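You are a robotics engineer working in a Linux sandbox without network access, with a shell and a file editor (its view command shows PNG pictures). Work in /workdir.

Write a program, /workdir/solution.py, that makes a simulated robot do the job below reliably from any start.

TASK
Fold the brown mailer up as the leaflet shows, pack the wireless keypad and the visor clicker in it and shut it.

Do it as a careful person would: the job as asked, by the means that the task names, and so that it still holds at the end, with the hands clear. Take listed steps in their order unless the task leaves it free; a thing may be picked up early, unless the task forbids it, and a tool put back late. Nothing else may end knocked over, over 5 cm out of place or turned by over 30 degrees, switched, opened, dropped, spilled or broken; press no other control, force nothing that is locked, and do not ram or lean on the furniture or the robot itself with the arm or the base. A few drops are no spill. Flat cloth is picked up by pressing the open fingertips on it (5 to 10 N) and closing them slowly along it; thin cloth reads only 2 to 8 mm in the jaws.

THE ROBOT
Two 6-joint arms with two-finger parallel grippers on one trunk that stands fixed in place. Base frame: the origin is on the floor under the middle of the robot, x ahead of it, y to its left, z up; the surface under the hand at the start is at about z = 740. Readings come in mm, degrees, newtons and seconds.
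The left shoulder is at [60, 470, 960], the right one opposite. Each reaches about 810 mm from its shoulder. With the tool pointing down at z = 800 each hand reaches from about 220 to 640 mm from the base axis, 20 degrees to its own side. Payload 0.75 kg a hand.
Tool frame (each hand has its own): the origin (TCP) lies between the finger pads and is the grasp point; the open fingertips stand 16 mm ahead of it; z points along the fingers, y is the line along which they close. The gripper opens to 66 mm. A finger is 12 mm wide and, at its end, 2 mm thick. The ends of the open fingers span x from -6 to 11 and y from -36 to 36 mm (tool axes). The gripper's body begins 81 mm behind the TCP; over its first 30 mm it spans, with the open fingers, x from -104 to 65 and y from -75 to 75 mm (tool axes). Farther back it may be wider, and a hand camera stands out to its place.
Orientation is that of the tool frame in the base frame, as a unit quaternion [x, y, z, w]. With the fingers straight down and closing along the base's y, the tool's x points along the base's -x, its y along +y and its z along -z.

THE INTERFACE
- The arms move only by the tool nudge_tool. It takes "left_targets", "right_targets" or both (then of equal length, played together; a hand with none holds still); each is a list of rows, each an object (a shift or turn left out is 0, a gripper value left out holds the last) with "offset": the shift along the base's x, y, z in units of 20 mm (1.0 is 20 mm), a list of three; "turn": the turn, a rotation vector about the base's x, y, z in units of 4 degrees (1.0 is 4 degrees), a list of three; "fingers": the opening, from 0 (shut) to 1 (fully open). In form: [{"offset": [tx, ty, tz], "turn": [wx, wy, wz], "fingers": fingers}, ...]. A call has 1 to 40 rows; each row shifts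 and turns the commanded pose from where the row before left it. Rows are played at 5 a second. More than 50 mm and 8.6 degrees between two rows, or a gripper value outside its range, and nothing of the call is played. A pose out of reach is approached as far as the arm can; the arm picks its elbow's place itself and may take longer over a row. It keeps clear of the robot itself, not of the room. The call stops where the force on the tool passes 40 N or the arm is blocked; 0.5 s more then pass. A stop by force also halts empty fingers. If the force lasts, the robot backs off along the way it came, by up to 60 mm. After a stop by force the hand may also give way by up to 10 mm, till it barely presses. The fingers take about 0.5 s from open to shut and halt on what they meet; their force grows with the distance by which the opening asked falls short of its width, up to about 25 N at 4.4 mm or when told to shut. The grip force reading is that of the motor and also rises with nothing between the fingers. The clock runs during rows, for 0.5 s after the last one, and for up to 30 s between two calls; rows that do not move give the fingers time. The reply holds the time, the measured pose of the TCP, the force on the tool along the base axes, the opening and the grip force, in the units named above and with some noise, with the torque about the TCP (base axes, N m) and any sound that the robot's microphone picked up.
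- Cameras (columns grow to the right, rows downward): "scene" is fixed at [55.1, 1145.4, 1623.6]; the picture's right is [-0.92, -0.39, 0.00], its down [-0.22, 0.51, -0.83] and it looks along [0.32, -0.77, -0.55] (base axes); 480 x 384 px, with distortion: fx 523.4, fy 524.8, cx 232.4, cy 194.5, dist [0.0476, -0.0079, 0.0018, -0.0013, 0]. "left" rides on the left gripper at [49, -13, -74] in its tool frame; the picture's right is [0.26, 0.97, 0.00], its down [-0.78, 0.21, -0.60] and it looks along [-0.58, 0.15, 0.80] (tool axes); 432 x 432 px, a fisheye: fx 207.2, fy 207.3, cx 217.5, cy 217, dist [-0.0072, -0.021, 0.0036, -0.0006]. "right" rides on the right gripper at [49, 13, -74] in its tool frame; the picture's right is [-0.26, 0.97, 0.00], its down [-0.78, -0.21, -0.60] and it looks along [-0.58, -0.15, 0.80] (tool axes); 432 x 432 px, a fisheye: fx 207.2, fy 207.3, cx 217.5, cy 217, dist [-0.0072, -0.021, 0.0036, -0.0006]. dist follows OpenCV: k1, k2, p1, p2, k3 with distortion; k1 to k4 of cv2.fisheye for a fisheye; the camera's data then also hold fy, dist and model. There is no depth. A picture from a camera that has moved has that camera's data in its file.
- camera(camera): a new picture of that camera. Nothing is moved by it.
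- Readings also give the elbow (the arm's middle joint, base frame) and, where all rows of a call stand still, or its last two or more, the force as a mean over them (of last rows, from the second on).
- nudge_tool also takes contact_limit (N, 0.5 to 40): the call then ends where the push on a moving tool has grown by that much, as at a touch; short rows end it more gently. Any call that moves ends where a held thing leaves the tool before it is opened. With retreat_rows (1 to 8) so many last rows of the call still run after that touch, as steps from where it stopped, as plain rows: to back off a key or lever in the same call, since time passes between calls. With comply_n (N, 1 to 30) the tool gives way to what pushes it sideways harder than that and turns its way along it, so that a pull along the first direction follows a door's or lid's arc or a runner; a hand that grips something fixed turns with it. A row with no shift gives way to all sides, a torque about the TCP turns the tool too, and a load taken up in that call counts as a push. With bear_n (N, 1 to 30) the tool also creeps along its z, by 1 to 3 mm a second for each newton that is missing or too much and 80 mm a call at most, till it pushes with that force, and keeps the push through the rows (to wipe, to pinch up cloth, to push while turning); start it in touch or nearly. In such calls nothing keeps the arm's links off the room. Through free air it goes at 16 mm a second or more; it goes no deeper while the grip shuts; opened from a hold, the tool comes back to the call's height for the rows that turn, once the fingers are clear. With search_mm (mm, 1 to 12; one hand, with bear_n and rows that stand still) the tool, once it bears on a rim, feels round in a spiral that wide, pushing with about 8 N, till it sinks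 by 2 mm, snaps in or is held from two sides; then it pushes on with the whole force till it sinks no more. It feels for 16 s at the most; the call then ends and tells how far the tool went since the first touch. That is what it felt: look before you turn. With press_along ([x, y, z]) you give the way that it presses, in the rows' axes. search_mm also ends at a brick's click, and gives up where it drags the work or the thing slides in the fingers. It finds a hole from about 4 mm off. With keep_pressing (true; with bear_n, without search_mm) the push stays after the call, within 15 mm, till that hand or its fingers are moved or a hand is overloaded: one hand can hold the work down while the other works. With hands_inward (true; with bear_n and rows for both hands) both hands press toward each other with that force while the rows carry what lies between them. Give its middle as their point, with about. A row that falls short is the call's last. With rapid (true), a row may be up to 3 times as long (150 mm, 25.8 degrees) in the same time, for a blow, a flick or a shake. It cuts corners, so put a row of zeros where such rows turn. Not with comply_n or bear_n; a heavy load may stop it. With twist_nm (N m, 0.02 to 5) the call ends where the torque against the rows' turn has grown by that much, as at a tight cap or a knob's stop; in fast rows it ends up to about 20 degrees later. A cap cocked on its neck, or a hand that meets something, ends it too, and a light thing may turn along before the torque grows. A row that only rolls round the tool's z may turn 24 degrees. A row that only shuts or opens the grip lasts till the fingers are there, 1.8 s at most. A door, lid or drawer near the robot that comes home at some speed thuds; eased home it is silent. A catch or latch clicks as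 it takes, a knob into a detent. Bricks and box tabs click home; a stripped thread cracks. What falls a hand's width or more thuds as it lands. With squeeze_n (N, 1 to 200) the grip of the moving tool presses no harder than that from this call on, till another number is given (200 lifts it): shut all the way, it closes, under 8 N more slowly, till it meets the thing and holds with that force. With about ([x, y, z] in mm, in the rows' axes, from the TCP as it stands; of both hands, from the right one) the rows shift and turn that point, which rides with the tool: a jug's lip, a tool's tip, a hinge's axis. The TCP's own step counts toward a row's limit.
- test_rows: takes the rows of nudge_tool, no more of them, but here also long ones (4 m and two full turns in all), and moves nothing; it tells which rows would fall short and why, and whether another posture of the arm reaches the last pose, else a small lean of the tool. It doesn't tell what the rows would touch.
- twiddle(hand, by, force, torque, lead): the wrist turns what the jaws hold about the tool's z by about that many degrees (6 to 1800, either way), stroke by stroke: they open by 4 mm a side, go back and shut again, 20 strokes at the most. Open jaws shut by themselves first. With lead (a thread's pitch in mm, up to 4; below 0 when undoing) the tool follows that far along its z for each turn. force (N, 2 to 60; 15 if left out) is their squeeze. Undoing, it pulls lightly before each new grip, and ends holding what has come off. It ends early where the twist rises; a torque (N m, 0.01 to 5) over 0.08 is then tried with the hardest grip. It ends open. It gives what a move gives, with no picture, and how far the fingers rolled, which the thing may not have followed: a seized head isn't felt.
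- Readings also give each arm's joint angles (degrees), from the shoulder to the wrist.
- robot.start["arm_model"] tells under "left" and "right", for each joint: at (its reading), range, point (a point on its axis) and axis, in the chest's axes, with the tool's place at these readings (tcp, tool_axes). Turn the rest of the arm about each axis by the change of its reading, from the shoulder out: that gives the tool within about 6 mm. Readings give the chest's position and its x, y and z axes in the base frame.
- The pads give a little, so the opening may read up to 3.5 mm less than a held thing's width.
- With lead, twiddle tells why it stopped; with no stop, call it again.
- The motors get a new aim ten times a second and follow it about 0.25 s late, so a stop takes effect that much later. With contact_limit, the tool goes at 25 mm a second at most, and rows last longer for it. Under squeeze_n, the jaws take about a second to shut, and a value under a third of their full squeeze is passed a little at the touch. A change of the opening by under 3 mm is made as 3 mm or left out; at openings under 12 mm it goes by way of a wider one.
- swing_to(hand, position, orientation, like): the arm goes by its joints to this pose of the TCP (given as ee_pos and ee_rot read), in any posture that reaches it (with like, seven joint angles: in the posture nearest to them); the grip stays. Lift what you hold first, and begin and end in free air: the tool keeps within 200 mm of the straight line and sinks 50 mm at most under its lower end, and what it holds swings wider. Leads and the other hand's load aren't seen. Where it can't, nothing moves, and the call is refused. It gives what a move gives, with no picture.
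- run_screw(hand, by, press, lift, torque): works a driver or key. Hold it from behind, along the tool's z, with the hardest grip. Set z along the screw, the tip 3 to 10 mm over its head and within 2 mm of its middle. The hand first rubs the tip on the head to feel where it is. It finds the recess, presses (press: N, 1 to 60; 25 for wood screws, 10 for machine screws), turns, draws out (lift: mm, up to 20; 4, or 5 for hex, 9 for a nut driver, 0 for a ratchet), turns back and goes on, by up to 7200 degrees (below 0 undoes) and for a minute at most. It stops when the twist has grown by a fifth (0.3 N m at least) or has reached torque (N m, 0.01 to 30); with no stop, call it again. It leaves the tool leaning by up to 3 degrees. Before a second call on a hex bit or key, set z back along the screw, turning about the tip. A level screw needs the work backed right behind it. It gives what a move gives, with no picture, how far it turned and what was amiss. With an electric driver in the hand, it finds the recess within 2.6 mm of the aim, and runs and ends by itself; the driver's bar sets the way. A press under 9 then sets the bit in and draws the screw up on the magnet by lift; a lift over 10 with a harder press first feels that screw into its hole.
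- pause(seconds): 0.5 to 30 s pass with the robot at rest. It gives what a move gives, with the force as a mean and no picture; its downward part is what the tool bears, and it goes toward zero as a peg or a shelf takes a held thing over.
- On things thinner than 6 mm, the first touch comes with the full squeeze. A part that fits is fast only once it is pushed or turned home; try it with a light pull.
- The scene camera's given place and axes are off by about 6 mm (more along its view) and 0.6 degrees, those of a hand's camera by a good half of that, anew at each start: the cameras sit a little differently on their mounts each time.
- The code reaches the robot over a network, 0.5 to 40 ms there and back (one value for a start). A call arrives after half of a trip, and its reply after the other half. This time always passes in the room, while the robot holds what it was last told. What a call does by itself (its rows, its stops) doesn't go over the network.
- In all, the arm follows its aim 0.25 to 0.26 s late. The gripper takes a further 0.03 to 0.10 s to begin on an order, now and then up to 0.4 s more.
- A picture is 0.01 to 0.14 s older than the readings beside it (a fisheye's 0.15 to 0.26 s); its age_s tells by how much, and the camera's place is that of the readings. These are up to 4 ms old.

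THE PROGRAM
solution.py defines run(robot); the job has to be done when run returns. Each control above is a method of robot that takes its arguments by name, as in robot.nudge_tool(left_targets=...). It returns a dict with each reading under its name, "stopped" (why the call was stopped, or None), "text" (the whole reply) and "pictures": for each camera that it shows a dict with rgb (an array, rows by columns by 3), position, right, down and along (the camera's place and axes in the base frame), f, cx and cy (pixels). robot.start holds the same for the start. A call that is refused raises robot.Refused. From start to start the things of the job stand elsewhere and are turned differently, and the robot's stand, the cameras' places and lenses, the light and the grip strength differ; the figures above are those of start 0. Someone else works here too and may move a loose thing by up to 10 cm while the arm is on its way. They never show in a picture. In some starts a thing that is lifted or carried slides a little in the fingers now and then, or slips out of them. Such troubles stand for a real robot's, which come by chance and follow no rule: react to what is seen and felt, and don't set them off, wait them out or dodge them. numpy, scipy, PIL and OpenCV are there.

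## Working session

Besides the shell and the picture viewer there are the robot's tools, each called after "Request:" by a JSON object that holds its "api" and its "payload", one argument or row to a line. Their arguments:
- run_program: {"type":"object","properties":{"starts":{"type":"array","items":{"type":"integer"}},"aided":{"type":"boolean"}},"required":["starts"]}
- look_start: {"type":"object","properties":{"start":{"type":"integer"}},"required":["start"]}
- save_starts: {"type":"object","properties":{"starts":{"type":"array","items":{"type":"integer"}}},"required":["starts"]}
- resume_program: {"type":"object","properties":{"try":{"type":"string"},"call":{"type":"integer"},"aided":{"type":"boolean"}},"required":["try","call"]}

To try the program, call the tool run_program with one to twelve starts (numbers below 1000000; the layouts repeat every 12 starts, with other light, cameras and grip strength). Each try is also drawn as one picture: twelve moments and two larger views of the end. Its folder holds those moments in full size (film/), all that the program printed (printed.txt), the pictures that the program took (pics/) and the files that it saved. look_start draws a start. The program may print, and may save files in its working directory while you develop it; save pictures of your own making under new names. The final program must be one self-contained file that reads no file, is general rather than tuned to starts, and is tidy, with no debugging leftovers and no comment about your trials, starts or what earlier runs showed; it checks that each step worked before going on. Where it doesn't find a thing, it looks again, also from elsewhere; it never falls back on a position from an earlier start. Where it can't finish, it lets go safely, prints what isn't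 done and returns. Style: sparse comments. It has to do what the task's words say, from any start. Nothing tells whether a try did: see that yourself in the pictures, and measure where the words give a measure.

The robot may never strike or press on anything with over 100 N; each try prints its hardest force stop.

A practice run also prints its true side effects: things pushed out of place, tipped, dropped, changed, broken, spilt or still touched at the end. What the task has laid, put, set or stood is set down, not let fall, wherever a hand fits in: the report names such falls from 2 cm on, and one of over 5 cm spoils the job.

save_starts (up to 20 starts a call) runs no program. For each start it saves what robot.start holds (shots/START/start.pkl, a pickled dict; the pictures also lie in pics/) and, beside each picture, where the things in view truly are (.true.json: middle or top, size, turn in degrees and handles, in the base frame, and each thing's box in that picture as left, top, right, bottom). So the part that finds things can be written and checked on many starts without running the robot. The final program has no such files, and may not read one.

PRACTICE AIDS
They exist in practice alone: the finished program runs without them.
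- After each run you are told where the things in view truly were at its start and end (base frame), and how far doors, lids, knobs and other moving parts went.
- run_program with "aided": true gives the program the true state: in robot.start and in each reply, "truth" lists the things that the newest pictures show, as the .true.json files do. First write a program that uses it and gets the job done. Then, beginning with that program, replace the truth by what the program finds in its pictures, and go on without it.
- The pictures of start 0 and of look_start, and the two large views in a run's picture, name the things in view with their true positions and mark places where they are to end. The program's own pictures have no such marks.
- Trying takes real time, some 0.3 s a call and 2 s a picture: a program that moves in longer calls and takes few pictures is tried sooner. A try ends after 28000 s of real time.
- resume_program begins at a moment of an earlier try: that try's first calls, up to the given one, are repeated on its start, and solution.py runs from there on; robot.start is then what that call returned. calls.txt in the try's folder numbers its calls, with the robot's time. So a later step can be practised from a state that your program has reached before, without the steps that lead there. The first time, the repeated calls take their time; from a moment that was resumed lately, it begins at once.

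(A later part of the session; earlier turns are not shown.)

```bash
cd /workdir && ls -la src dev && wc -l src/*.py
```

```text
dev:
total 376
drwxr-xr-x 3 agent agent  4096 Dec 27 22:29 .
drwxr-xr-x 9 agent agent  4096 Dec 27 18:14 ..
drwxr-xr-x 2 agent agent  4096 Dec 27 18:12 __pycache__
-rw-r--r-- 1 agent agent  1370 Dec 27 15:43 base.py
-rw-r--r-- 1 agent agent   911 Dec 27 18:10 cal1.py
-rw-r--r-- 1 agent agent 93657 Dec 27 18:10 cal19.pkl
-rw-r--r-- 1 agent agent  1370 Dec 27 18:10 cal2.py
-rw-r--r-- 1 agent agent  2141 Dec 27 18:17 cal55.pkl
-rw-r--r-- 1 agent agent  1824 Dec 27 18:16 e1.py
-rw-r--r-- 1 agent agent  2336 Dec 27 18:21 e2.py
-rw-r--r-- 1 agent agent  1836 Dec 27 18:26 e3.py
-rw-r--r-- 1 agent agent  1479 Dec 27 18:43 e4.py
-rw-r--r-- 1 agent agent  2529 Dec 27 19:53 e5.py
-rw-r--r-- 1 agent agent  2529 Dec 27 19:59 e5_walls.py
-rw-r--r-- 1 agent agent   747 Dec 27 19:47 e6.py
-rw-r--r-- 1 agent agent  1401 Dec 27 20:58 e7.py
-rw-r--r-- 1 agent agent  2050 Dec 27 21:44 e8.py
-rw-r--r-- 1 agent agent  1118 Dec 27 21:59 e9.py
-rw-r--r-- 1 agent agent  2954 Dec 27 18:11 exp.py
-rw-r--r-- 1 agent agent  2894 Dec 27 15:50 fit0.py
-rw-r--r-- 1 agent agent   415 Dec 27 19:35 fk.py
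-rw-r--r-- 1 agent agent   577 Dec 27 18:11 fr1.py
-rw-r--r-- 1 agent agent   628 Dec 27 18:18 g1.py
-rw-r--r-- 1 agent agent  1133 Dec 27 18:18 g2.py
-rw-r--r-- 1 agent agent  7166 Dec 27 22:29 harness.py
-rw-r--r-- 1 agent agent  4814 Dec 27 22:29 harness_old.py
-rw-r--r-- 1 agent agent  1639 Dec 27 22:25 keys.py
-rw-r--r-- 1 agent agent  2293 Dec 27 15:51 kin.py
-rw-r--r-- 1 agent agent   644 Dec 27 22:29 lg.py
-rw-r--r-- 1 agent agent 80124 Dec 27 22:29 lib.py
-rw-r--r-- 1 agent agent   302 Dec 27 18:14 mk.py
-rw-r--r-- 1 agent agent  2274 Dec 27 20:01 off.py
-rw-r--r-- 1 agent agent   643 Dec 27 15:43 r1.py
-rw-r--r-- 1 agent agent   396 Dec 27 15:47 r2.py
-rw-r--r-- 1 agent agent  5559 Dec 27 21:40 s2.py
-rw-r--r-- 1 agent agent   188 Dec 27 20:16 sd.py
-rw-r--r-- 1 agent agent  1019 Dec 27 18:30 sheet.py
-rw-r--r-- 1 agent agent  3620 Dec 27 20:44 st.py
-rw-r--r-- 1 agent agent  1118 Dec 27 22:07 sv.py
-rw-r--r-- 1 agent agent   429 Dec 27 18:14 t1.py
-rw-r--r-- 1 agent agent   422 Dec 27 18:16 t2.py
-rw-r--r-- 1 agent agent   558 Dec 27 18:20 t3.py
-rw-r--r-- 1 agent agent   465 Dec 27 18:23 t4.py
-rw-r--r-- 1 agent agent   289 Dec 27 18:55 t5.py
-rw-r--r-- 1 agent agent   588 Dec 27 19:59 t6.py
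-rw-r--r-- 1 agent agent   627 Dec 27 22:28 t7.py
-rw-r--r-- 1 agent agent  1195 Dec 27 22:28 t8.py
-rw-r--r-- 1 agent agent   925 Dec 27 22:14 t9.py
-rw-r--r-- 1 agent agent  1032 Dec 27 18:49 top.py
-rw-r--r-- 1 agent agent    47 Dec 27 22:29 x.py

src:
total 116
drwxr-xr-x 2 agent agent  4096 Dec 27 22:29 .
drwxr-xr-x 9 agent agent  4096 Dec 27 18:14 ..
-rw-r--r-- 1 agent agent  6377 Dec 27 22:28 a_geom.py
-rw-r--r-- 1 agent agent  3748 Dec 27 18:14 b_model.py
-rw-r--r-- 1 agent agent  4151 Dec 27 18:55 c_fit.py
-rw-r--r-- 1 agent agent 10221 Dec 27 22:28 d_arms.py
-rw-r--r-- 1 agent agent  2192 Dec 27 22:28 e_calib.py
-rw-r--r-- 1 agent agent  4175 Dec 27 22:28 f_shape.py
-rw-r--r-- 1 agent agent  3252 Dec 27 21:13 g_world.py
-rw-r--r-- 1 agent agent 11218 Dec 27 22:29 h_touch.py
-rw-r--r-- 1 agent agent  6977 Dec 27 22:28 i_find.py
-rw-r--r-- 1 agent agent  4702 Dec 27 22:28 j_look.py
-rw-r--r-- 1 agent agent 12732 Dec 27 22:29 k_move.py
-rw-r--r-- 1 agent agent  9818 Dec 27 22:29 l_fold.py
-rw-r--r-- 1 agent agent   561 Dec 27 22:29 z_run.py
  192 src/a_geom.py
   82 src/b_model.py
   80 src/c_fit.py
  226 src/d_arms.py
   45 src/e_calib.py
   96 src/f_shape.py
   76 src/g_world.py
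  226 src/h_touch.py
  134 src/i_find.py
  108 src/j_look.py
  247 src/k_move.py
  203 src/l_fold.py
   12 src/z_run.py
 1727 total
```

```bash
cd /workdir && cat src/a_geom.py src/b_model.py src/c_fit.py
```

```text
from itertools import product

import cv2
import numpy as np
from numpy.linalg import inv, norm
from scipy.ndimage import gaussian_filter, map_coordinates
from scipy.optimize import least_squares, minimize
from scipy.spatial import ConvexHull
from scipy.spatial.transform import Rotation

TABLE = 740.0
HANDS = ("left", "right")
SIDE = {"left": -1, "right": 1}
OTHER = {"left": "right", "right": "left"}
UP = np.array([0.0, 0.0, 1.0])


class Trouble(Exception):
    """A step that could not be done."""


# ---------------------------------------------------------------- geometry

def pose(p=(0, 0, 0), R=np.eye(3)):
    T = np.eye(4)
    T[:3, :3], T[:3, 3] = R, p
    return T


def unit(v):
    v = np.asarray(v, float)
    return v / (norm(v, axis=-1, keepdims=True) + 1e-12)


def sin(deg):
    return np.sin(np.radians(deg))


def cos(deg):
    return np.cos(np.radians(deg))


def heading(v):
    return np.degrees(np.arctan2(v[1], v[0]))


def wrap(deg):
    return (deg + 180) % 360 - 180


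def rot(axis, deg):
    R, i, j = np.eye(3), (axis + 1) % 3, (axis + 2) % 3
    R[i, i] = R[j, j] = cos(deg)
    R[j, i], R[i, j] = sin(deg), -sin(deg)
    return R


def turn(vector):
    return cv2.Rodrigues(np.radians(np.asarray(vector, float)))[0]


def turn_of(R):
    return Rotation.from_matrix(R[:3, :3]).as_rotvec(degrees=True)


def aim(z, y):
    z, y = unit(z), np.asarray(y, float)
    y = unit(y - z * (y @ z))
    return np.array([np.cross(y, z), y, z]).T


def at(T, points):
    return np.asarray(points, float) @ T[:3, :3].T + T[:3, 3]


def small(x):
    return pose(x[:3], turn(x[3:6]))


def on_table(x, y, yaw):
    return pose((x, y, TABLE), rot(2, yaw))


def shifted(T, v):
    return pose(T[:3, 3] + v, T[:3, :3])


def between(A, B, t):
    R = turn(t * turn_of(B[:3, :3] @ A[:3, :3].T)) @ A[:3, :3]
    return pose(A[:3, 3] + t * (B[:3, 3] - A[:3, 3]), R)


DOWN = aim((0, 0, -1), (0, 1, 0))


# -------------------------------------------------------------- kinematics

Q_LOW = np.array([-175.0, -104, 2, -175, -105, -175])
Q_HIGH = np.array([175.0, 70, 178, 175, 126, 175])
FLANGE = aim((1, 0, 0), (0, 1, 0))
UPPER_ARM = np.hypot(60, 300)


def shoulder(hand):
    return np.array([60.0, -470.0 * SIDE[hand], 960.0])


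def chain(hand, q):
    """The tool's pose, and a point and the axis of each joint."""
    s, p, R = SIDE[hand], shoulder(hand), np.eye(3)
    links = ((2, s, q[0], (0, 0, 0)), (1, 1, q[1], (60, 0, 300)), (1, 1, q[2] - 90, (200, 0, 0)),
             (0, s, q[3], (100, 0, 0)), (1, 1, q[4], (105, 0, 0)), (0, s, q[5], (95, 0, 0)))
    points, axes = [], []
    for axis, sign, angle, link in links:
        points.append(p)
        axes.append(sign * R[:, axis])
        R = R @ rot(axis, sign * angle)
        p = p + R @ link
    return pose(p, R @ FLANGE), np.array(points), np.array(axes)


def forward(hand, q):
    return chain(hand, q)[0]


def postures(hand, T):
    """Both wrist postures that give this pose, whatever the joints' ranges."""
    s, w = SIDE[hand], T[:3, 3] - 200 * T[:3, 2] - shoulder(hand)
    r, d = np.hypot(w[0], w[1]), norm(w)
    if not 20 < d < UPPER_ARM + 299.9:
        return []
    lean = 90 - heading((r, w[2])) - np.degrees(np.arccos((UPPER_ARM ** 2 + d * d - 9e4) / (2 * UPPER_ARM * d)))
    q2 = lean - heading((300, 60))
    dip = heading((r - UPPER_ARM * sin(lean), UPPER_ARM * cos(lean) - w[2]))
    R = (rot(2, heading(w)) @ rot(1, dip)).T @ T[:3, :3] @ FLANGE.T
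    bend = np.degrees(np.arccos(np.clip(R[0, 0], -1, 1)))
    return [np.array([s * heading(w), q2, dip + 90 - q2, s * heading((-k * R[2, 0], k * R[1, 0])), k * bend,
                      s * heading((k * R[0, 2], k * R[0, 1]))]) for k in (1, -1)]


# ----------------------------------------------------------------- cameras

class View:
    """One picture with its lens and its place."""

    def __init__(self, picture):
        self.rgb = np.asarray(picture["rgb"])
        self.lens = picture
        self.fisheye = picture.get("model") == "fisheye"
        self.dist = np.array(picture.get("dist", np.zeros(5)), float)
        self.focus = np.array([picture["f"], picture.get("fy", picture["f"])])
        self.centre = np.array([picture["cx"], picture["cy"]])
        u, _, v = np.linalg.svd(np.array([picture["right"], picture["down"], picture["along"]], float).T)
        self.given = pose(picture["position"], u @ v)
        self.T = self.given
        self.smooth = gaussian_filter(self.rgb.astype(np.float32), (0.6, 0.6, 0))
        self.light = self.smooth.mean(2)
        self.white = np.percentile(self.light, 85)
        self.warm = (self.smooth[..., 0] - self.smooth[..., 2]) / (3 * self.light + 0.1 * self.white)

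    def project(self, points, T=None):
        T = self.T if T is None else T
        Q, d = (np.asarray(points, float) - T[:3, 3]) @ T[:3, :3], self.dist
        if self.fisheye:
            r = np.hypot(Q[..., 0], Q[..., 1]) + 1e-9
            a = np.minimum(np.arctan2(r, Q[..., 2]), 1.7)
            b = a * a
            xy = Q[..., :2] * (a * (1 + b * (d[0] + b * (d[1] + b * (d[2] + b * d[3])))) / r)[..., None]
        else:
            x, y = np.moveaxis(np.clip(Q[..., :2] / np.maximum(Q[..., 2:], 1), -1.2, 1.2), -1, 0)
            b = x * x + y * y
            k = 1 + b * (d[0] + b * (d[1] + b * d[4]))
            xy = np.stack([x * k + 2 * d[2] * x * y + d[3] * (b + 2 * x * x),
                           y * k + d[2] * (b + 2 * y * y) + 2 * d[3] * x * y], -1)
        return xy * self.focus + self.centre

    def rays(self, pixels, T=None):
        T = self.T if T is None else T
        want = (np.asarray(pixels, float) - self.centre) / self.focus
        xy = want.copy()
        for _ in range(7):
            r = norm(xy, axis=-1, keepdims=True) + 1e-9
            D = np.concatenate([xy * np.sin(r) / r, np.cos(r)] if self.fisheye else [xy, np.ones_like(r)], -1)
            xy += want - (self.project(100 * D, np.eye(4)) - self.centre) / self.focus
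        return unit(D) @ T[:3, :3].T

    def inside(self, pixels, border=3):
        ok = np.all((pixels > border) & (pixels < np.array(self.light.shape[::-1]) - 1 - border), -1)
        return ok & (norm(pixels - self.centre, axis=-1) < 218 - border) if self.fisheye else ok

    def sample(self, layer, pixels):
        return map_coordinates(layer, [pixels[..., 1], pixels[..., 0]], order=1, mode="nearest")


# -------------------------------------------------------------- the mailer
# Its frame lies on the table under the middle of the floor panel: x to the right, y toward the lid.

CARD = 3.0
HALF_X, HALF_Y, WALL = 88.5, 56.5, 61.0


def both_halves(half):
    return half + [(-x, y) for x, y in reversed(half)]


def blank():
    """Panel name: parent, a point of its crease, the way it lies from there, its outline."""
    panels = {
        "floor": (None, (0, 0), (0, 1), both_halves([(88.5, -56.5), (88.5, 56.5)])),
        "front": ("floor", (0, -56.5), (0, -1), both_halves([(85, -117.3), (85, -56.5)])),
        "back": ("floor", (0, 56.5), (0, 1), both_halves([(85, 56.5), (85, 117.5)])),
        "lid": ("back", (0, 117.5), (0, 1), both_halves([(77, 117.5), (77, 227)])),
        "tuck": ("lid", (0, 227), (0, 1), both_halves([(72, 227), (72, 264), (69.5, 273), (63, 279.5), (54, 282)])),
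    }
    ear = [(85, 59), (133, 59), (137, 63), (137, 99.5), (113, 114.5), (85, 114.5)]
    wing = [(77, 120), (90, 123), (102, 130), (112, 139.5), (121, 151.5), (128, 166), (128, 202.5), (77, 221.5)]
    for hand, s in SIDE.items():
        for name, parent, x, outline in (
                ("front ear", "front", 85, [(x, -y) for x, y in reversed(ear)]),
                ("back ear", "back", 85, ear),
                ("outer", "floor", 88.5, [(88.5, -57.7), (149.3, -57.7), (149.3, 57.7), (88.5, 57.7)]),
                ("top", hand + " outer", 149.3, [(149.3, -53.7), (156.3, -53.7), (156.3, 53.7), (149.3, 53.7)]),
                ("inner", hand + " top", 156.3, [(156.3, -53.7), (215, -51.7), (215, 51.7), (156.3, 53.7)]),
                ("wing", "lid", 77, wing)):
            panels[hand + " " + name] = (parent, (s * x, 0), (s, 0), [(s * a, b) for a, b in outline[::s]])
    return {name: (parent, np.array([*crease, CARD / 2]), np.array([*way, 0.0]), np.array(outline, float))
            for name, (parent, crease, way, outline) in panels.items()}


PANELS = blank()
CREASES = [name for name in PANELS if name != "floor"]


def unfold(M, angles):
    """For each panel, the transform from the flat blank to where it is now."""
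    frames = {"floor": M}
    for name in CREASES:
        parent, crease, way, _ = PANELS[name]
        R = turn(np.cross(way, UP) * angles.get(name, 0.0))
        frames[name] = frames[parent] @ pose(crease - R @ crease, R)
    return frames


def rim_samples(step=5.0):
    """Points along each panel's outline: the panel, the point, the outward normal."""
    rows = []
    for k, (_, _, _, outline) in enumerate(PANELS.values()):
        for a, b in zip(outline, np.roll(outline, -1, 0)):
            n, out = int(norm(b - a) / step), unit((b[1] - a[1], a[0] - b[0]))
            rows += [(k, *(a + (b - a) * (i + 0.5) / n), CARD / 2, *out, 0) for i in range(n)]
    rows = np.array(rows)
    return rows[:, 0].astype(int), rows[:, 1:4], rows[:, 4:7]


RIM_PANEL, RIM_POINT, RIM_OUT = rim_samples()


def depth_in(outline, xy):
    """How far points lie inside a convex outline."""
    edge = np.roll(outline, -1, 0) - outline
    out = unit(edge[:, ::-1] * (1, -1))
    return ((outline * out).sum(1) - xy @ out.T).min(-1)


def cast(frames, eye, rays, grow=0.0):
    """For each ray, the distance to the first panel that it meets, and that panel's number."""
    best, which = np.full(len(rays), np.inf), np.full(len(rays), -1)
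    for k, name in enumerate(PANELS):
        F = frames[name]
        o, d = (eye - F[:3, 3]) @ F[:3, :3], rays @ F[:3, :3]
        t = (CARD / 2 - o[2]) / np.where(np.abs(d[:, 2]) < 1e-6, 1e-6, d[:, 2])
        hit = (t > 0) & (t < best) & (depth_in(PANELS[name][3], o[:2] + t[:, None] * d[:, :2]) > -grow)
        best[hit], which[hit] = t[hit], k
    return best, which


# ------------------------------------------------- fitting it to pictures

def rim_now(frames, index, lift):
    F = np.array([frames[name] for name in PANELS])[RIM_PANEL[index]]
    return np.einsum("nij,nj->ni", F[:, :3, :3], RIM_POINT[index] + lift[:, None] * UP) + F[:, :3, 3]


def silhouette(view, frames):
    """The rim samples that show against the background: number, face, pixel, outward way in the picture."""
    index, eye = np.arange(len(RIM_PANEL)), view.T[:3, 3]
    R = np.array([frames[name][:3, :3] for name in PANELS])[RIM_PANEL]
    P = rim_now(frames, index, np.zeros(len(index)))
    out, face = np.einsum("nij,nj->ni", R, RIM_OUT), R[:, :, 2]
    sight = unit(P - eye)
    across = unit(np.cross(sight, np.cross(face, out)))
    across *= np.sign((across * out).sum(1))[:, None]
    lift = CARD / 2 * np.sign((across * face).sum(1))
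    P = P + lift[:, None] * face
    far = norm(P - eye, axis=1)
    beside = unit(P + across * (3.5 * far / view.focus[0] + 1.5)[:, None] - eye)
    pixel = view.project(P)
    along = unit(view.project(P + 0.5 * np.cross(face, out)) - pixel)
    way = along[:, ::-1] * (1, -1)
    way *= np.sign(((view.project(P + 0.5 * across) - pixel) * way).sum(1))[:, None]
    ok = (cast(frames, eye, beside)[1] < 0) & view.inside(pixel, 5) & (np.abs((sight * face).sum(1)) > 0.15)
    return index[ok], lift[ok], pixel[ok], way[ok]


def match_edges(view, frames, reach):
    """Seeks the step from brown to not brown near each silhouette sample."""
    index, lift, pixel, way = silhouette(view, frames)
    steps = np.arange(-reach - 2, reach + 2.1, 0.5)
    line = pixel[:, None] + way[:, None] * steps[:, None]
    warm, light = view.sample(view.warm, line), view.sample(view.light, line)
    lit = view.inside(line) & (light > 0.36 * view.white)
    drop = (warm[:, :-8] - warm[:, 8:]) * lit[:, :-8] * lit[:, 8:]
    slope = warm[:, 3:-5] - warm[:, 5:-3]
    k = np.clip(((drop > 0.045) * slope).argmax(1), 1, slope.shape[1] - 2)
    i = np.arange(len(k))
    a, b, c = slope[i, k - 1], slope[i, k], slope[i, k + 1]
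    offset = steps[k + 4] + 0.25 * np.clip((a - c) / np.minimum(a - 2 * b + c, -1e-9), -1, 1)
    ok = drop[i, k] > 0.045
    seen = lit[:, len(steps) // 2 - 4] & lit[:, len(steps) // 2 + 4]
    return index[ok], lift[ok], (pixel + way * offset[:, None])[ok], way[ok], int(seen.sum())


def locate_camera(view, frames, reach=28):
    """Moves the view's camera till the mailer's outline fits. Returns the number and share of samples that do."""
    for r in [r for r in (28, 20, 12, 6) if r <= reach] + [3, 2]:
        index, lift, found, way, seen = match_edges(view, frames, r)
        if len(index) < 40:
            return 0, 0.0
        P = rim_now(frames, index, lift)
        fit = least_squares(lambda x: ((view.project(P, view.T @ small(x)) - found) * way).sum(1),
                            np.zeros(6), loss="cauchy", f_scale=max(0.5, r / 6), max_nfev=12)
        view.T = view.T @ small(fit.x)
    good = np.abs(fit.fun) < 1
    view.matches = index[good], lift[good], found[good], way[good]
    return int(good.sum()), good.sum() / max(seen, 1)


def fit_mailer(views, M, angles, free=(), reaches=(12, 6, 3, 2)):
    """Fits the mailer's place, and the free creases, to views. Returns them with the share of samples that fit."""
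    def state(x):
        return M @ pose((x[0], x[1], 0), rot(2, x[2])), {**angles, **{n: angles.get(n, 0) + d for n, d in zip(free, x[3:])}}

    def misses(x):
        frames = unfold(*state(x))
        return np.concatenate([((view.project(rim_now(frames, index, lift)) - found) * way).sum(1)
                               for view, (index, lift, found, way, _) in zip(views, matches)] + [x / spread])

    x, spread = np.zeros(3 + len(free)), np.array([15, 15, 8] + [20] * len(free))
    for reach in reaches:
        frames = unfold(*state(x))
        matches = [match_edges(view, frames, reach) for view in views]
        fit = least_squares(misses, x, loss="cauchy", f_scale=max(0.7, reach / 5), max_nfev=8)
        x = fit.x
    return *state(x), (np.abs(fit.fun[:-len(x)]) < 1.5).sum() / max(1, sum(m[4] for m in matches))
```

```bash
cd /workdir && cat src/d_arms.py src/e_calib.py src/f_shape.py
```

```text
# ---------------------------------------------------------------- the arms

STIFFNESS = np.array([2.8, 3.9, 5, 3, 3, 3])  # N m per degree
SAG = np.array([[0, 0.29, 0, 0.8, 0, 0], [0, 0.13, 0, 0.42, 0, 0]])  # degrees per N m of weight, each way


class Arm:
    """One arm: its calibration, the pose that it is told and the lag of its joints."""

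    SPREAD = np.array([3, 3, 3, 4, 4, 4, 8, 8, 6, 3.5, 3.5, 8, 0.35, 0.35, 0.35])

    def __init__(self, hand, reply):
        self.hand = hand
        self.error = np.zeros(15)  # joint zeros, shift of the foot, camera mount
        self.lag = np.array([[-0.22, -0.1, -0.55, -0.05, -0.35, -0.25], [0.06, 0.8, 0.0, 0.2, 0.2, 0.15]])
        self.way = np.zeros(6)
        self.push = np.zeros(3)  # the force that the fingertips are to exert
        self.opening = 66.0
        self.load = []  # what it carries: solids with their poses in the tool's frame
        self.lost = False  # whether a stop has left the commanded pose in doubt
        self.update(reply)
        self.told = self.read
        self.goal = self.q

    def update(self, reply):
        h = self.hand
        self.read = pose(reply[h + "_ee_pos"], Rotation.from_quat(reply[h + "_ee_rot"]).as_matrix())
        self.angles = np.delete(np.array(reply[h + "_joint angles"], float), 2)
        self.width = reply[h + "_grip_width"]
        self.force = np.array(reply.get(h + "_mean force", reply[h + "_ft_force"]), float)

    def corrected(self, read, angles, error):
        nominal, true = forward(self.hand, angles), forward(self.hand, angles + error[:6])
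        return pose(read[:3, 3] + (true - nominal)[:3, 3] + error[6:9], true[:3, :3] @ nominal[:3, :3].T @ read[:3, :3])

    @property
    def T(self):
        return self.corrected(self.read, self.angles, self.error)

    @property
    def q(self):
        found = self.postures(self.T)
        return min(found, key=lambda q: np.abs(q - self.angles).sum()) if found else self.angles

    @property
    def target(self):
        return self.pose_at(self.goal)

    def pose_at(self, q):
        return shifted(forward(self.hand, q + self.error[:6]), self.error[6:9])

    def postures(self, T):
        return [q - self.error[:6] for q in postures(self.hand, shifted(T, -self.error[6:9]))]

    def solve(self, T, margin=2.0):
        """The joint readings for a true pose, with the wrist bent down and clear of its singularity."""
        for q in self.postures(T)[:1]:
            if q[4] > 8 + margin and np.all(q > Q_LOW + margin) and np.all(q < Q_HIGH - margin):
                return q
        return None

    def lead(self, q, way):
        T, points, axes = chain(self.hand, q)
        masses = ((0.9, 1, points[1:3].mean(0)), (0.8, 2, points[3]), (0.2, 3, points[4]), (0.8, 5, at(T, (0, 0, -110))))
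        weight = sum(9.81e-3 * kg * np.cross(points - p, axes)[:, 2] * (np.arange(6) <= last) for kg, last, p in masses)
        lag = self.lag + SAG * weight
        load = np.cross(axes, at(T, TIP) - points) @ self.push / 1000 / STIFFNESS
        told = q + load + np.where(way == 0, lag.mean(0), np.where(way < 0, lag[0], lag[1]))
        return forward(self.hand, np.clip(told, Q_LOW + 0.5, Q_HIGH - 0.5))


def rows_between(A, B):
    return int(max(norm(B[:3, 3] - A[:3, 3]) / 48, norm(turn_of(B @ inv(A))) / 8.3)) + 1


class Hands:
    """Moves both arms in true coordinates."""

    def __init__(self, robot):
        self.robot, self.reply, self.clicks = robot, robot.start, 0
        self.arms = {h: Arm(h, robot.start) for h in HANDS}

    def __getitem__(self, hand):
        return self.arms[hand]

    def take(self, reply):
        self.reply = reply
        self.clicks += reply["text"].count("click")
        for arm in self.arms.values():
            arm.update(reply)

    def swing(self, hand, q):
        arm = self[hand]
        T = arm.lead(q, np.zeros(6))
        try:
            self.take(self.robot.swing_to(hand=hand, position=T[:3, 3].tolist(), like=np.insert(q, 2, 0).tolist(),
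                                          orientation=Rotation.from_matrix(T[:3, :3]).as_quat().tolist()))
        except self.robot.Refused:
            return False
        arm.told, arm.goal, arm.way, arm.lost = T, q, np.zeros(6), False
        return True

    def send(self, told, still=0, openings=None, **options):
        """Plays lists of commanded poses. Returns whether they ran to their end."""
        count = max(map(len, told.values()))
        rows = {h: [] for h in told}
        now, before = {h: self[h].told for h in told}, {h: self[h].read for h in HANDS}
        for i in range(count):
            to = {h: path[min(i, len(path) - 1)] for h, path in told.items()}
            n = max(rows_between(now[h], to[h]) for h in told)
            for h in told:
                self[h].opening = self[h].opening if openings is None else float(openings[i])
                rows[h] += n * [{"offset": ((to[h] - now[h])[:3, 3] / (20 * n)).tolist(),
                                 "turn": (turn_of(to[h] @ inv(now[h])) / (4 * n)).tolist(),
                                 "fingers": self[h].opening / 66}]
            now = to
        for h in told:
            rows[h] += still * [{"fingers": self[h].opening / 66}]
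        for i in range(0, len(rows[h]), 40):
            self.take(self.robot.nudge_tool(**{h + "_targets": r[i:i + 40] for h, r in rows.items()}, **options))
            if self.reply["stopped"] or "out of reach" in self.reply["text"]:
                self.interrupted(told, before)
                return False
        for h in told:
            self[h].told = now[h]
        return True

    def interrupted(self, moving, before):
        """A stop sets both commanded poses to the measured ones; the idle hand is put back as it was."""
        for h in moving:
            arm = self[h]
            arm.goal, arm.way, arm.push, arm.lost = arm.q, np.zeros(6), np.zeros(3), True
            arm.told = arm.lead(arm.goal, arm.way)
        for h in HANDS:
            if h not in moving and self.reply["stopped"]:
                arm, wanted = self[h], self[h].told
                step = {"offset": ((wanted - before[h])[:3, 3] / 60).tolist(), "turn": (turn_of(wanted @ inv(before[h])) / 12).tolist()}
                self.take(self.robot.nudge_tool(**{h + "_targets": 3 * [step]}))

    def run(self, paths, still=0, pushes=None, **options):
        """Follows lists of joint readings, leading each joint by its friction. Pushes are forces along the way."""
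        told = {}
        for h, path in paths.items():
            arm, told[h] = self[h], []
            last = arm.goal
            for i, q in enumerate(path):
                arm.push = arm.push if pushes is None else pushes[i]
                moved = np.abs(q - last) > 0.08
                arm.way = np.where(moved, np.sign(q - last), arm.way)
                last = np.where(moved, q, last)
                told[h].append(arm.lead(q, arm.way))
            arm.goal = path[-1]
        return self.send(told, still, **options)

    def joint_path(self, hand, poses):
        path = [self[hand].solve(T, 0.5) for T in poses]
        if any(q is None for q in path):
            raise Trouble(f"the {hand} arm cannot reach")
        return path

    def line(self, hand, T, step=15.0, start=None):
        A = self[hand].target if start is None else start
        n = int(max(norm((T - A)[:3, 3]) / step, norm(turn_of(T @ inv(A))) / min(6.0, step))) + 1
        return [between(A, T, (i + 1) / n) for i in range(n)]

    def follow(self, hand, poses, still=0, **options):
        return self.run({hand: self.joint_path(hand, poses)}, still, **options)

    def move(self, hand, T, step=15.0, still=0, **options):
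        return self.follow(hand, self.line(hand, T, step), still, **options)

    def arc(self, hand, q, start=None):
        start = self[hand].goal if start is None else start
        n = int(np.max(np.abs(q - start) * (1.8, 1.8, 1.8, 1, 1, 1)) / 7) + 1
        return [start + (q - start) * (i + 1) / n for i in range(n)]

    def settle(self, hand, within=1.0, tries=5):
        """Works the friction out of a hand that is in free air."""
        arm = self[hand]
        for _ in range(tries):
            if norm(at(arm.T, (0, 0, 16)) - at(arm.target, (0, 0, 16))) < within:
                break
            miss = arm.goal - arm.q
            for j in np.flatnonzero(arm.way):
                k = int(arm.way[j] > 0)
                arm.lag[k, j] += np.clip(0.8 * miss[j], -0.7, 0.7) * (j not in (3, 5))
            arm.way = np.where(np.abs(miss) > (0.05, 0.06, 0.07, 0.3, 0.15, 0.5), np.sign(miss), 0)
            self.send({hand: [arm.lead(arm.goal, arm.way)]}, 1)
        arm.way = np.zeros(6)
        self.send({hand: [arm.lead(arm.goal, arm.way)]})
        return norm((arm.T - arm.target)[:3, 3])

    def touch(self, hand, way=-UP, most=16):
        """Creeps on till the fingertips are held back. Returns whether they were."""
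        arm, start = self[hand], self[hand].target
        for step in range(2, most + 1, 2):
            self.follow(hand, [shifted(start, step * way)])
            if (at(arm.target, TIP) - at(arm.T, TIP)) @ way > 2.8:
                return True
        return False

    def press(self, hand, newtons):
        """Bears down where the hand is now."""
        arm = self[hand]
        arm.goal, arm.way, arm.push = arm.q, np.array([0, np.sign(newtons), 0, 0, 0, 0]), -newtons * UP
        self.send({hand: [between(arm.told, arm.lead(arm.goal, arm.way), t) for t in (0.5, 1)]}, 1)

    def grip(self, hand, opening, **options):
        self[hand].opening = opening
        self.send({hand: [self[hand].told]}, 3, **options)
        return self[hand].width

    def look(self, camera):
        view = View(self.robot.camera(camera=camera)["pictures"][camera])
        view.camera = camera
        if camera in HANDS:
            arm = self[camera]
            view.read, view.angles = arm.read, arm.angles
            view.T = self.camera_pose(view, arm.error)
        return view

    def camera_pose(self, view, error):
        tool = self[view.camera].corrected(view.read, view.angles, error)
        return tool @ inv(view.read) @ view.given @ small(error[9:])


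# ------------------------------------------------------------- calibration

def calibrate(hands, views, place):
    """Fits both arms' errors, and the flat blank's place, to views of it. Returns the place and the residual."""
    data = []
    for view in views:
        index, lift, found, way = [a[::3] for a in view.matches]
        data.append((view, RIM_POINT[index] + lift[:, None] * UP, found, way))

    def misses(x):
        errors = dict(zip(HANDS, x[:30].reshape(2, 15)))
        out = [x[:30] / np.tile(Arm.SPREAD, 2), (x[30:] - place) / 50]
        for view, P, found, way in data:
            T = hands.camera_pose(view, errors[view.camera])
            e = ((view.project(at(on_table(*x[30:]), P), T) - found) * way).sum(1)
            out.append(0.7 * e / (1 + (e / 2) ** 2) ** 0.25)
        return np.concatenate(out)

    x = least_squares(misses, np.concatenate([hands[h].error for h in HANDS] + [place]), max_nfev=12).x
    for h, error in zip(HANDS, x[:30].reshape(2, 15)):
        hands[h].error = error
    return x[30:], np.sqrt(np.mean(misses(x)[len(x):] ** 2))


def viewpoints(arm, M, count, allowed):
    """Postures with well spread wrist angles whose camera sees the blank."""
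    rng, found = np.random.default_rng(1), []
    for _ in range(2500):
        R = turn(rng.uniform(0, 45) * rot(2, rng.uniform(0, 360))[0]) @ rot(2, rng.uniform(0, 360)) @ DOWN
        sight = R @ (-0.75, -0.15 * SIDE[arm.hand], 0.64)
        if sight[2] > -0.7:
            continue
        eye = at(M, (rng.uniform(-40, 40), rng.uniform(10, 70), 0)) + sight / sight[2] * rng.uniform(180, 250)
        T = pose(eye - R @ (49, 0, -74), R)
        q = arm.solve(T, 7)
        if q is not None and abs(q[3]) < 75 and T[2, 3] > 850 and 260 < T[0, 3] < 440 and at(T, (0, 0, -200))[0] > 190:
            found.append(q)
    found = np.array([q for q in found[:400] if allowed(q)] + [PARK])
    chosen = [found[np.abs(found - np.median(found, 0)).sum(1).argmin()]]
    for _ in range(count - 1):
        gaps = norm((found[:, None] - np.array(chosen)) * (2, 2, 1.5, 1, 1.3, 0.5), axis=2).min(1)
        chosen.append(found[gaps.argmax()])
    return sorted(chosen, key=lambda q: q[5])


# ------------------------------------------------------- the hand's shape

class Solid:
    """A convex body, from slices (z, x from, x to, y from, y to)."""

    def __init__(self, *slices, step=15.0):
        rings = np.array([[(a, c, z), (b, c, z), (b, d, z), (a, d, z)] for z, a, b, c, d in slices], float)
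        self.slices, corners = slices, rings.reshape(-1, 3)
        self.low, self.high = corners.min(0), corners.max(0)
        self.planes = np.unique(ConvexHull(corners).equations.round(3), axis=0)
        edges = [*zip(corners, np.roll(rings, 1, 1).reshape(-1, 3)), *zip(corners[:-4], corners[4:])]
        self.points = np.unique(np.vstack([np.linspace(a, b, int(norm(b - a) / step) + 2) for a, b in edges]), axis=0)

    def gap(self, T, points):
        """The least distance to the points, up to FAR."""
        P = (points - T[:3, 3]) @ T[:3, :3]
        P = P[((P > self.low - FAR) & (P < self.high + FAR)).all(1)]
        return (P @ self.planes[:, :3].T + self.planes[:, 3]).max(1, initial=-np.inf).min(initial=FAR)


FAR = 30.0
FINGER = Solid((16, -3, 8, 0, 2), (0, -6.5, 11.5, 0, 8.5), (-25, -15.5, 21, 0, 18), (-52, -26, 31.5, 1, 26),
               (-73, -17, 25, 3, 25), step=8.0)
BODY = [Solid((-72, -14, 25, -76, 76), (-101, -14, 25, -76, 76)),
        Solid((-72, 25, 62, -24, 24), (-83, 25, 67, -24, 24), (-93, 25, 60, -24, 24)),
        Solid((-80, -37, 20, -20, 20), (-135, -37, 20, -22, 22), (-230, -30, 30, -32, 32)),
        Solid((-98, -112, -106, -23, 23), (-120, -123, -37, -23, 23), (-143, -78, -37, -23, 23))]
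FOREARM = Solid((0, -32, 32, -35, 35), (330, -32, 32, -35, 35), step=25.0)
TIP = np.array([2.5, 0, 16])


def hand_parts(T, opening):
    """The hand's solids with their poses; the two fingers come first."""
    return [(FINGER, T @ pose((0, s * opening / 2, 0), np.diag([1.0, s, 1]))) for s in (1, -1)] + [(b, T) for b in BODY]


def arm_parts(arm, q, opening=None):
    T, joints, axes = chain(arm.hand, q + arm.error[:6])
    forearm = pose(joints[4] + arm.error[6:9], aim(joints[2] - joints[4], axes[4]))
    T = shifted(T, arm.error[6:9])
    return (hand_parts(T, arm.opening if opening is None else opening) + [(FOREARM, forearm)]
            + [(solid, T @ grip) for solid, grip in arm.load])


def surface(solids):
    return np.vstack([at(T, solid.points) for solid, T in solids])


def gap_to(solids, points):
    return min(solid.gap(T, points) for solid, T in solids)


def gap_between(A, B):
    return min(gap_to(A, surface(B)), gap_to(B, surface(A)))


def card_samples(step=8.0):
    rows = {}
    for k, (name, (_, _, _, outline)) in enumerate(PANELS.items()):
        low, high = outline.min(0), outline.max(0)
        grid = np.stack(np.meshgrid(*[np.arange(a + 3, b, step) for a, b in zip(low, high)]), -1).reshape(-1, 2)
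        xy = np.vstack([grid[depth_in(outline, grid) > 2], outline, RIM_POINT[RIM_PANEL == k, :2]])
        rows[name] = np.c_[xy, np.full(len(xy), CARD / 2)]
    return rows


CARD_POINTS = card_samples()


def card_points(frames, without=()):
    return np.vstack([at(frames[name], P) for name, P in CARD_POINTS.items() if name not in without])


def lean(tilt, toward, roll=0):
    """The tool, tilted to point toward a heading. Unrolled, its camera is below and its fingers close across."""
    return rot(2, toward) @ rot(1, -tilt) @ DOWN @ rot(2, roll)


def stances(*columns):
    """All combinations of the values, those that stay nearest to each column's first one coming first."""
    return [values for _, values in sorted((sum(i for i, _ in row), tuple(v for _, v in row))
                                           for row in product(*map(enumerate, columns)))]


def tip_at(point, R, tip=TIP):
    return pose(point - R @ tip, R)


def tip_against(point, way, R, opening=0.0, finger=0):
    """The pose in which a fingertip, or both, pushing along a way just meets the face through a point."""
    ys = [s * (opening / 2 + t) for s in ([finger] if finger else [1, -1]) for t in (0, 2)]
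    corners = np.array([(x, y, 16) for x in (-3, 8) for y in ys]) @ R.T
    middle = corners.mean(0)
    return pose(point - middle - way * ((corners - middle) @ way).max(), R)
```

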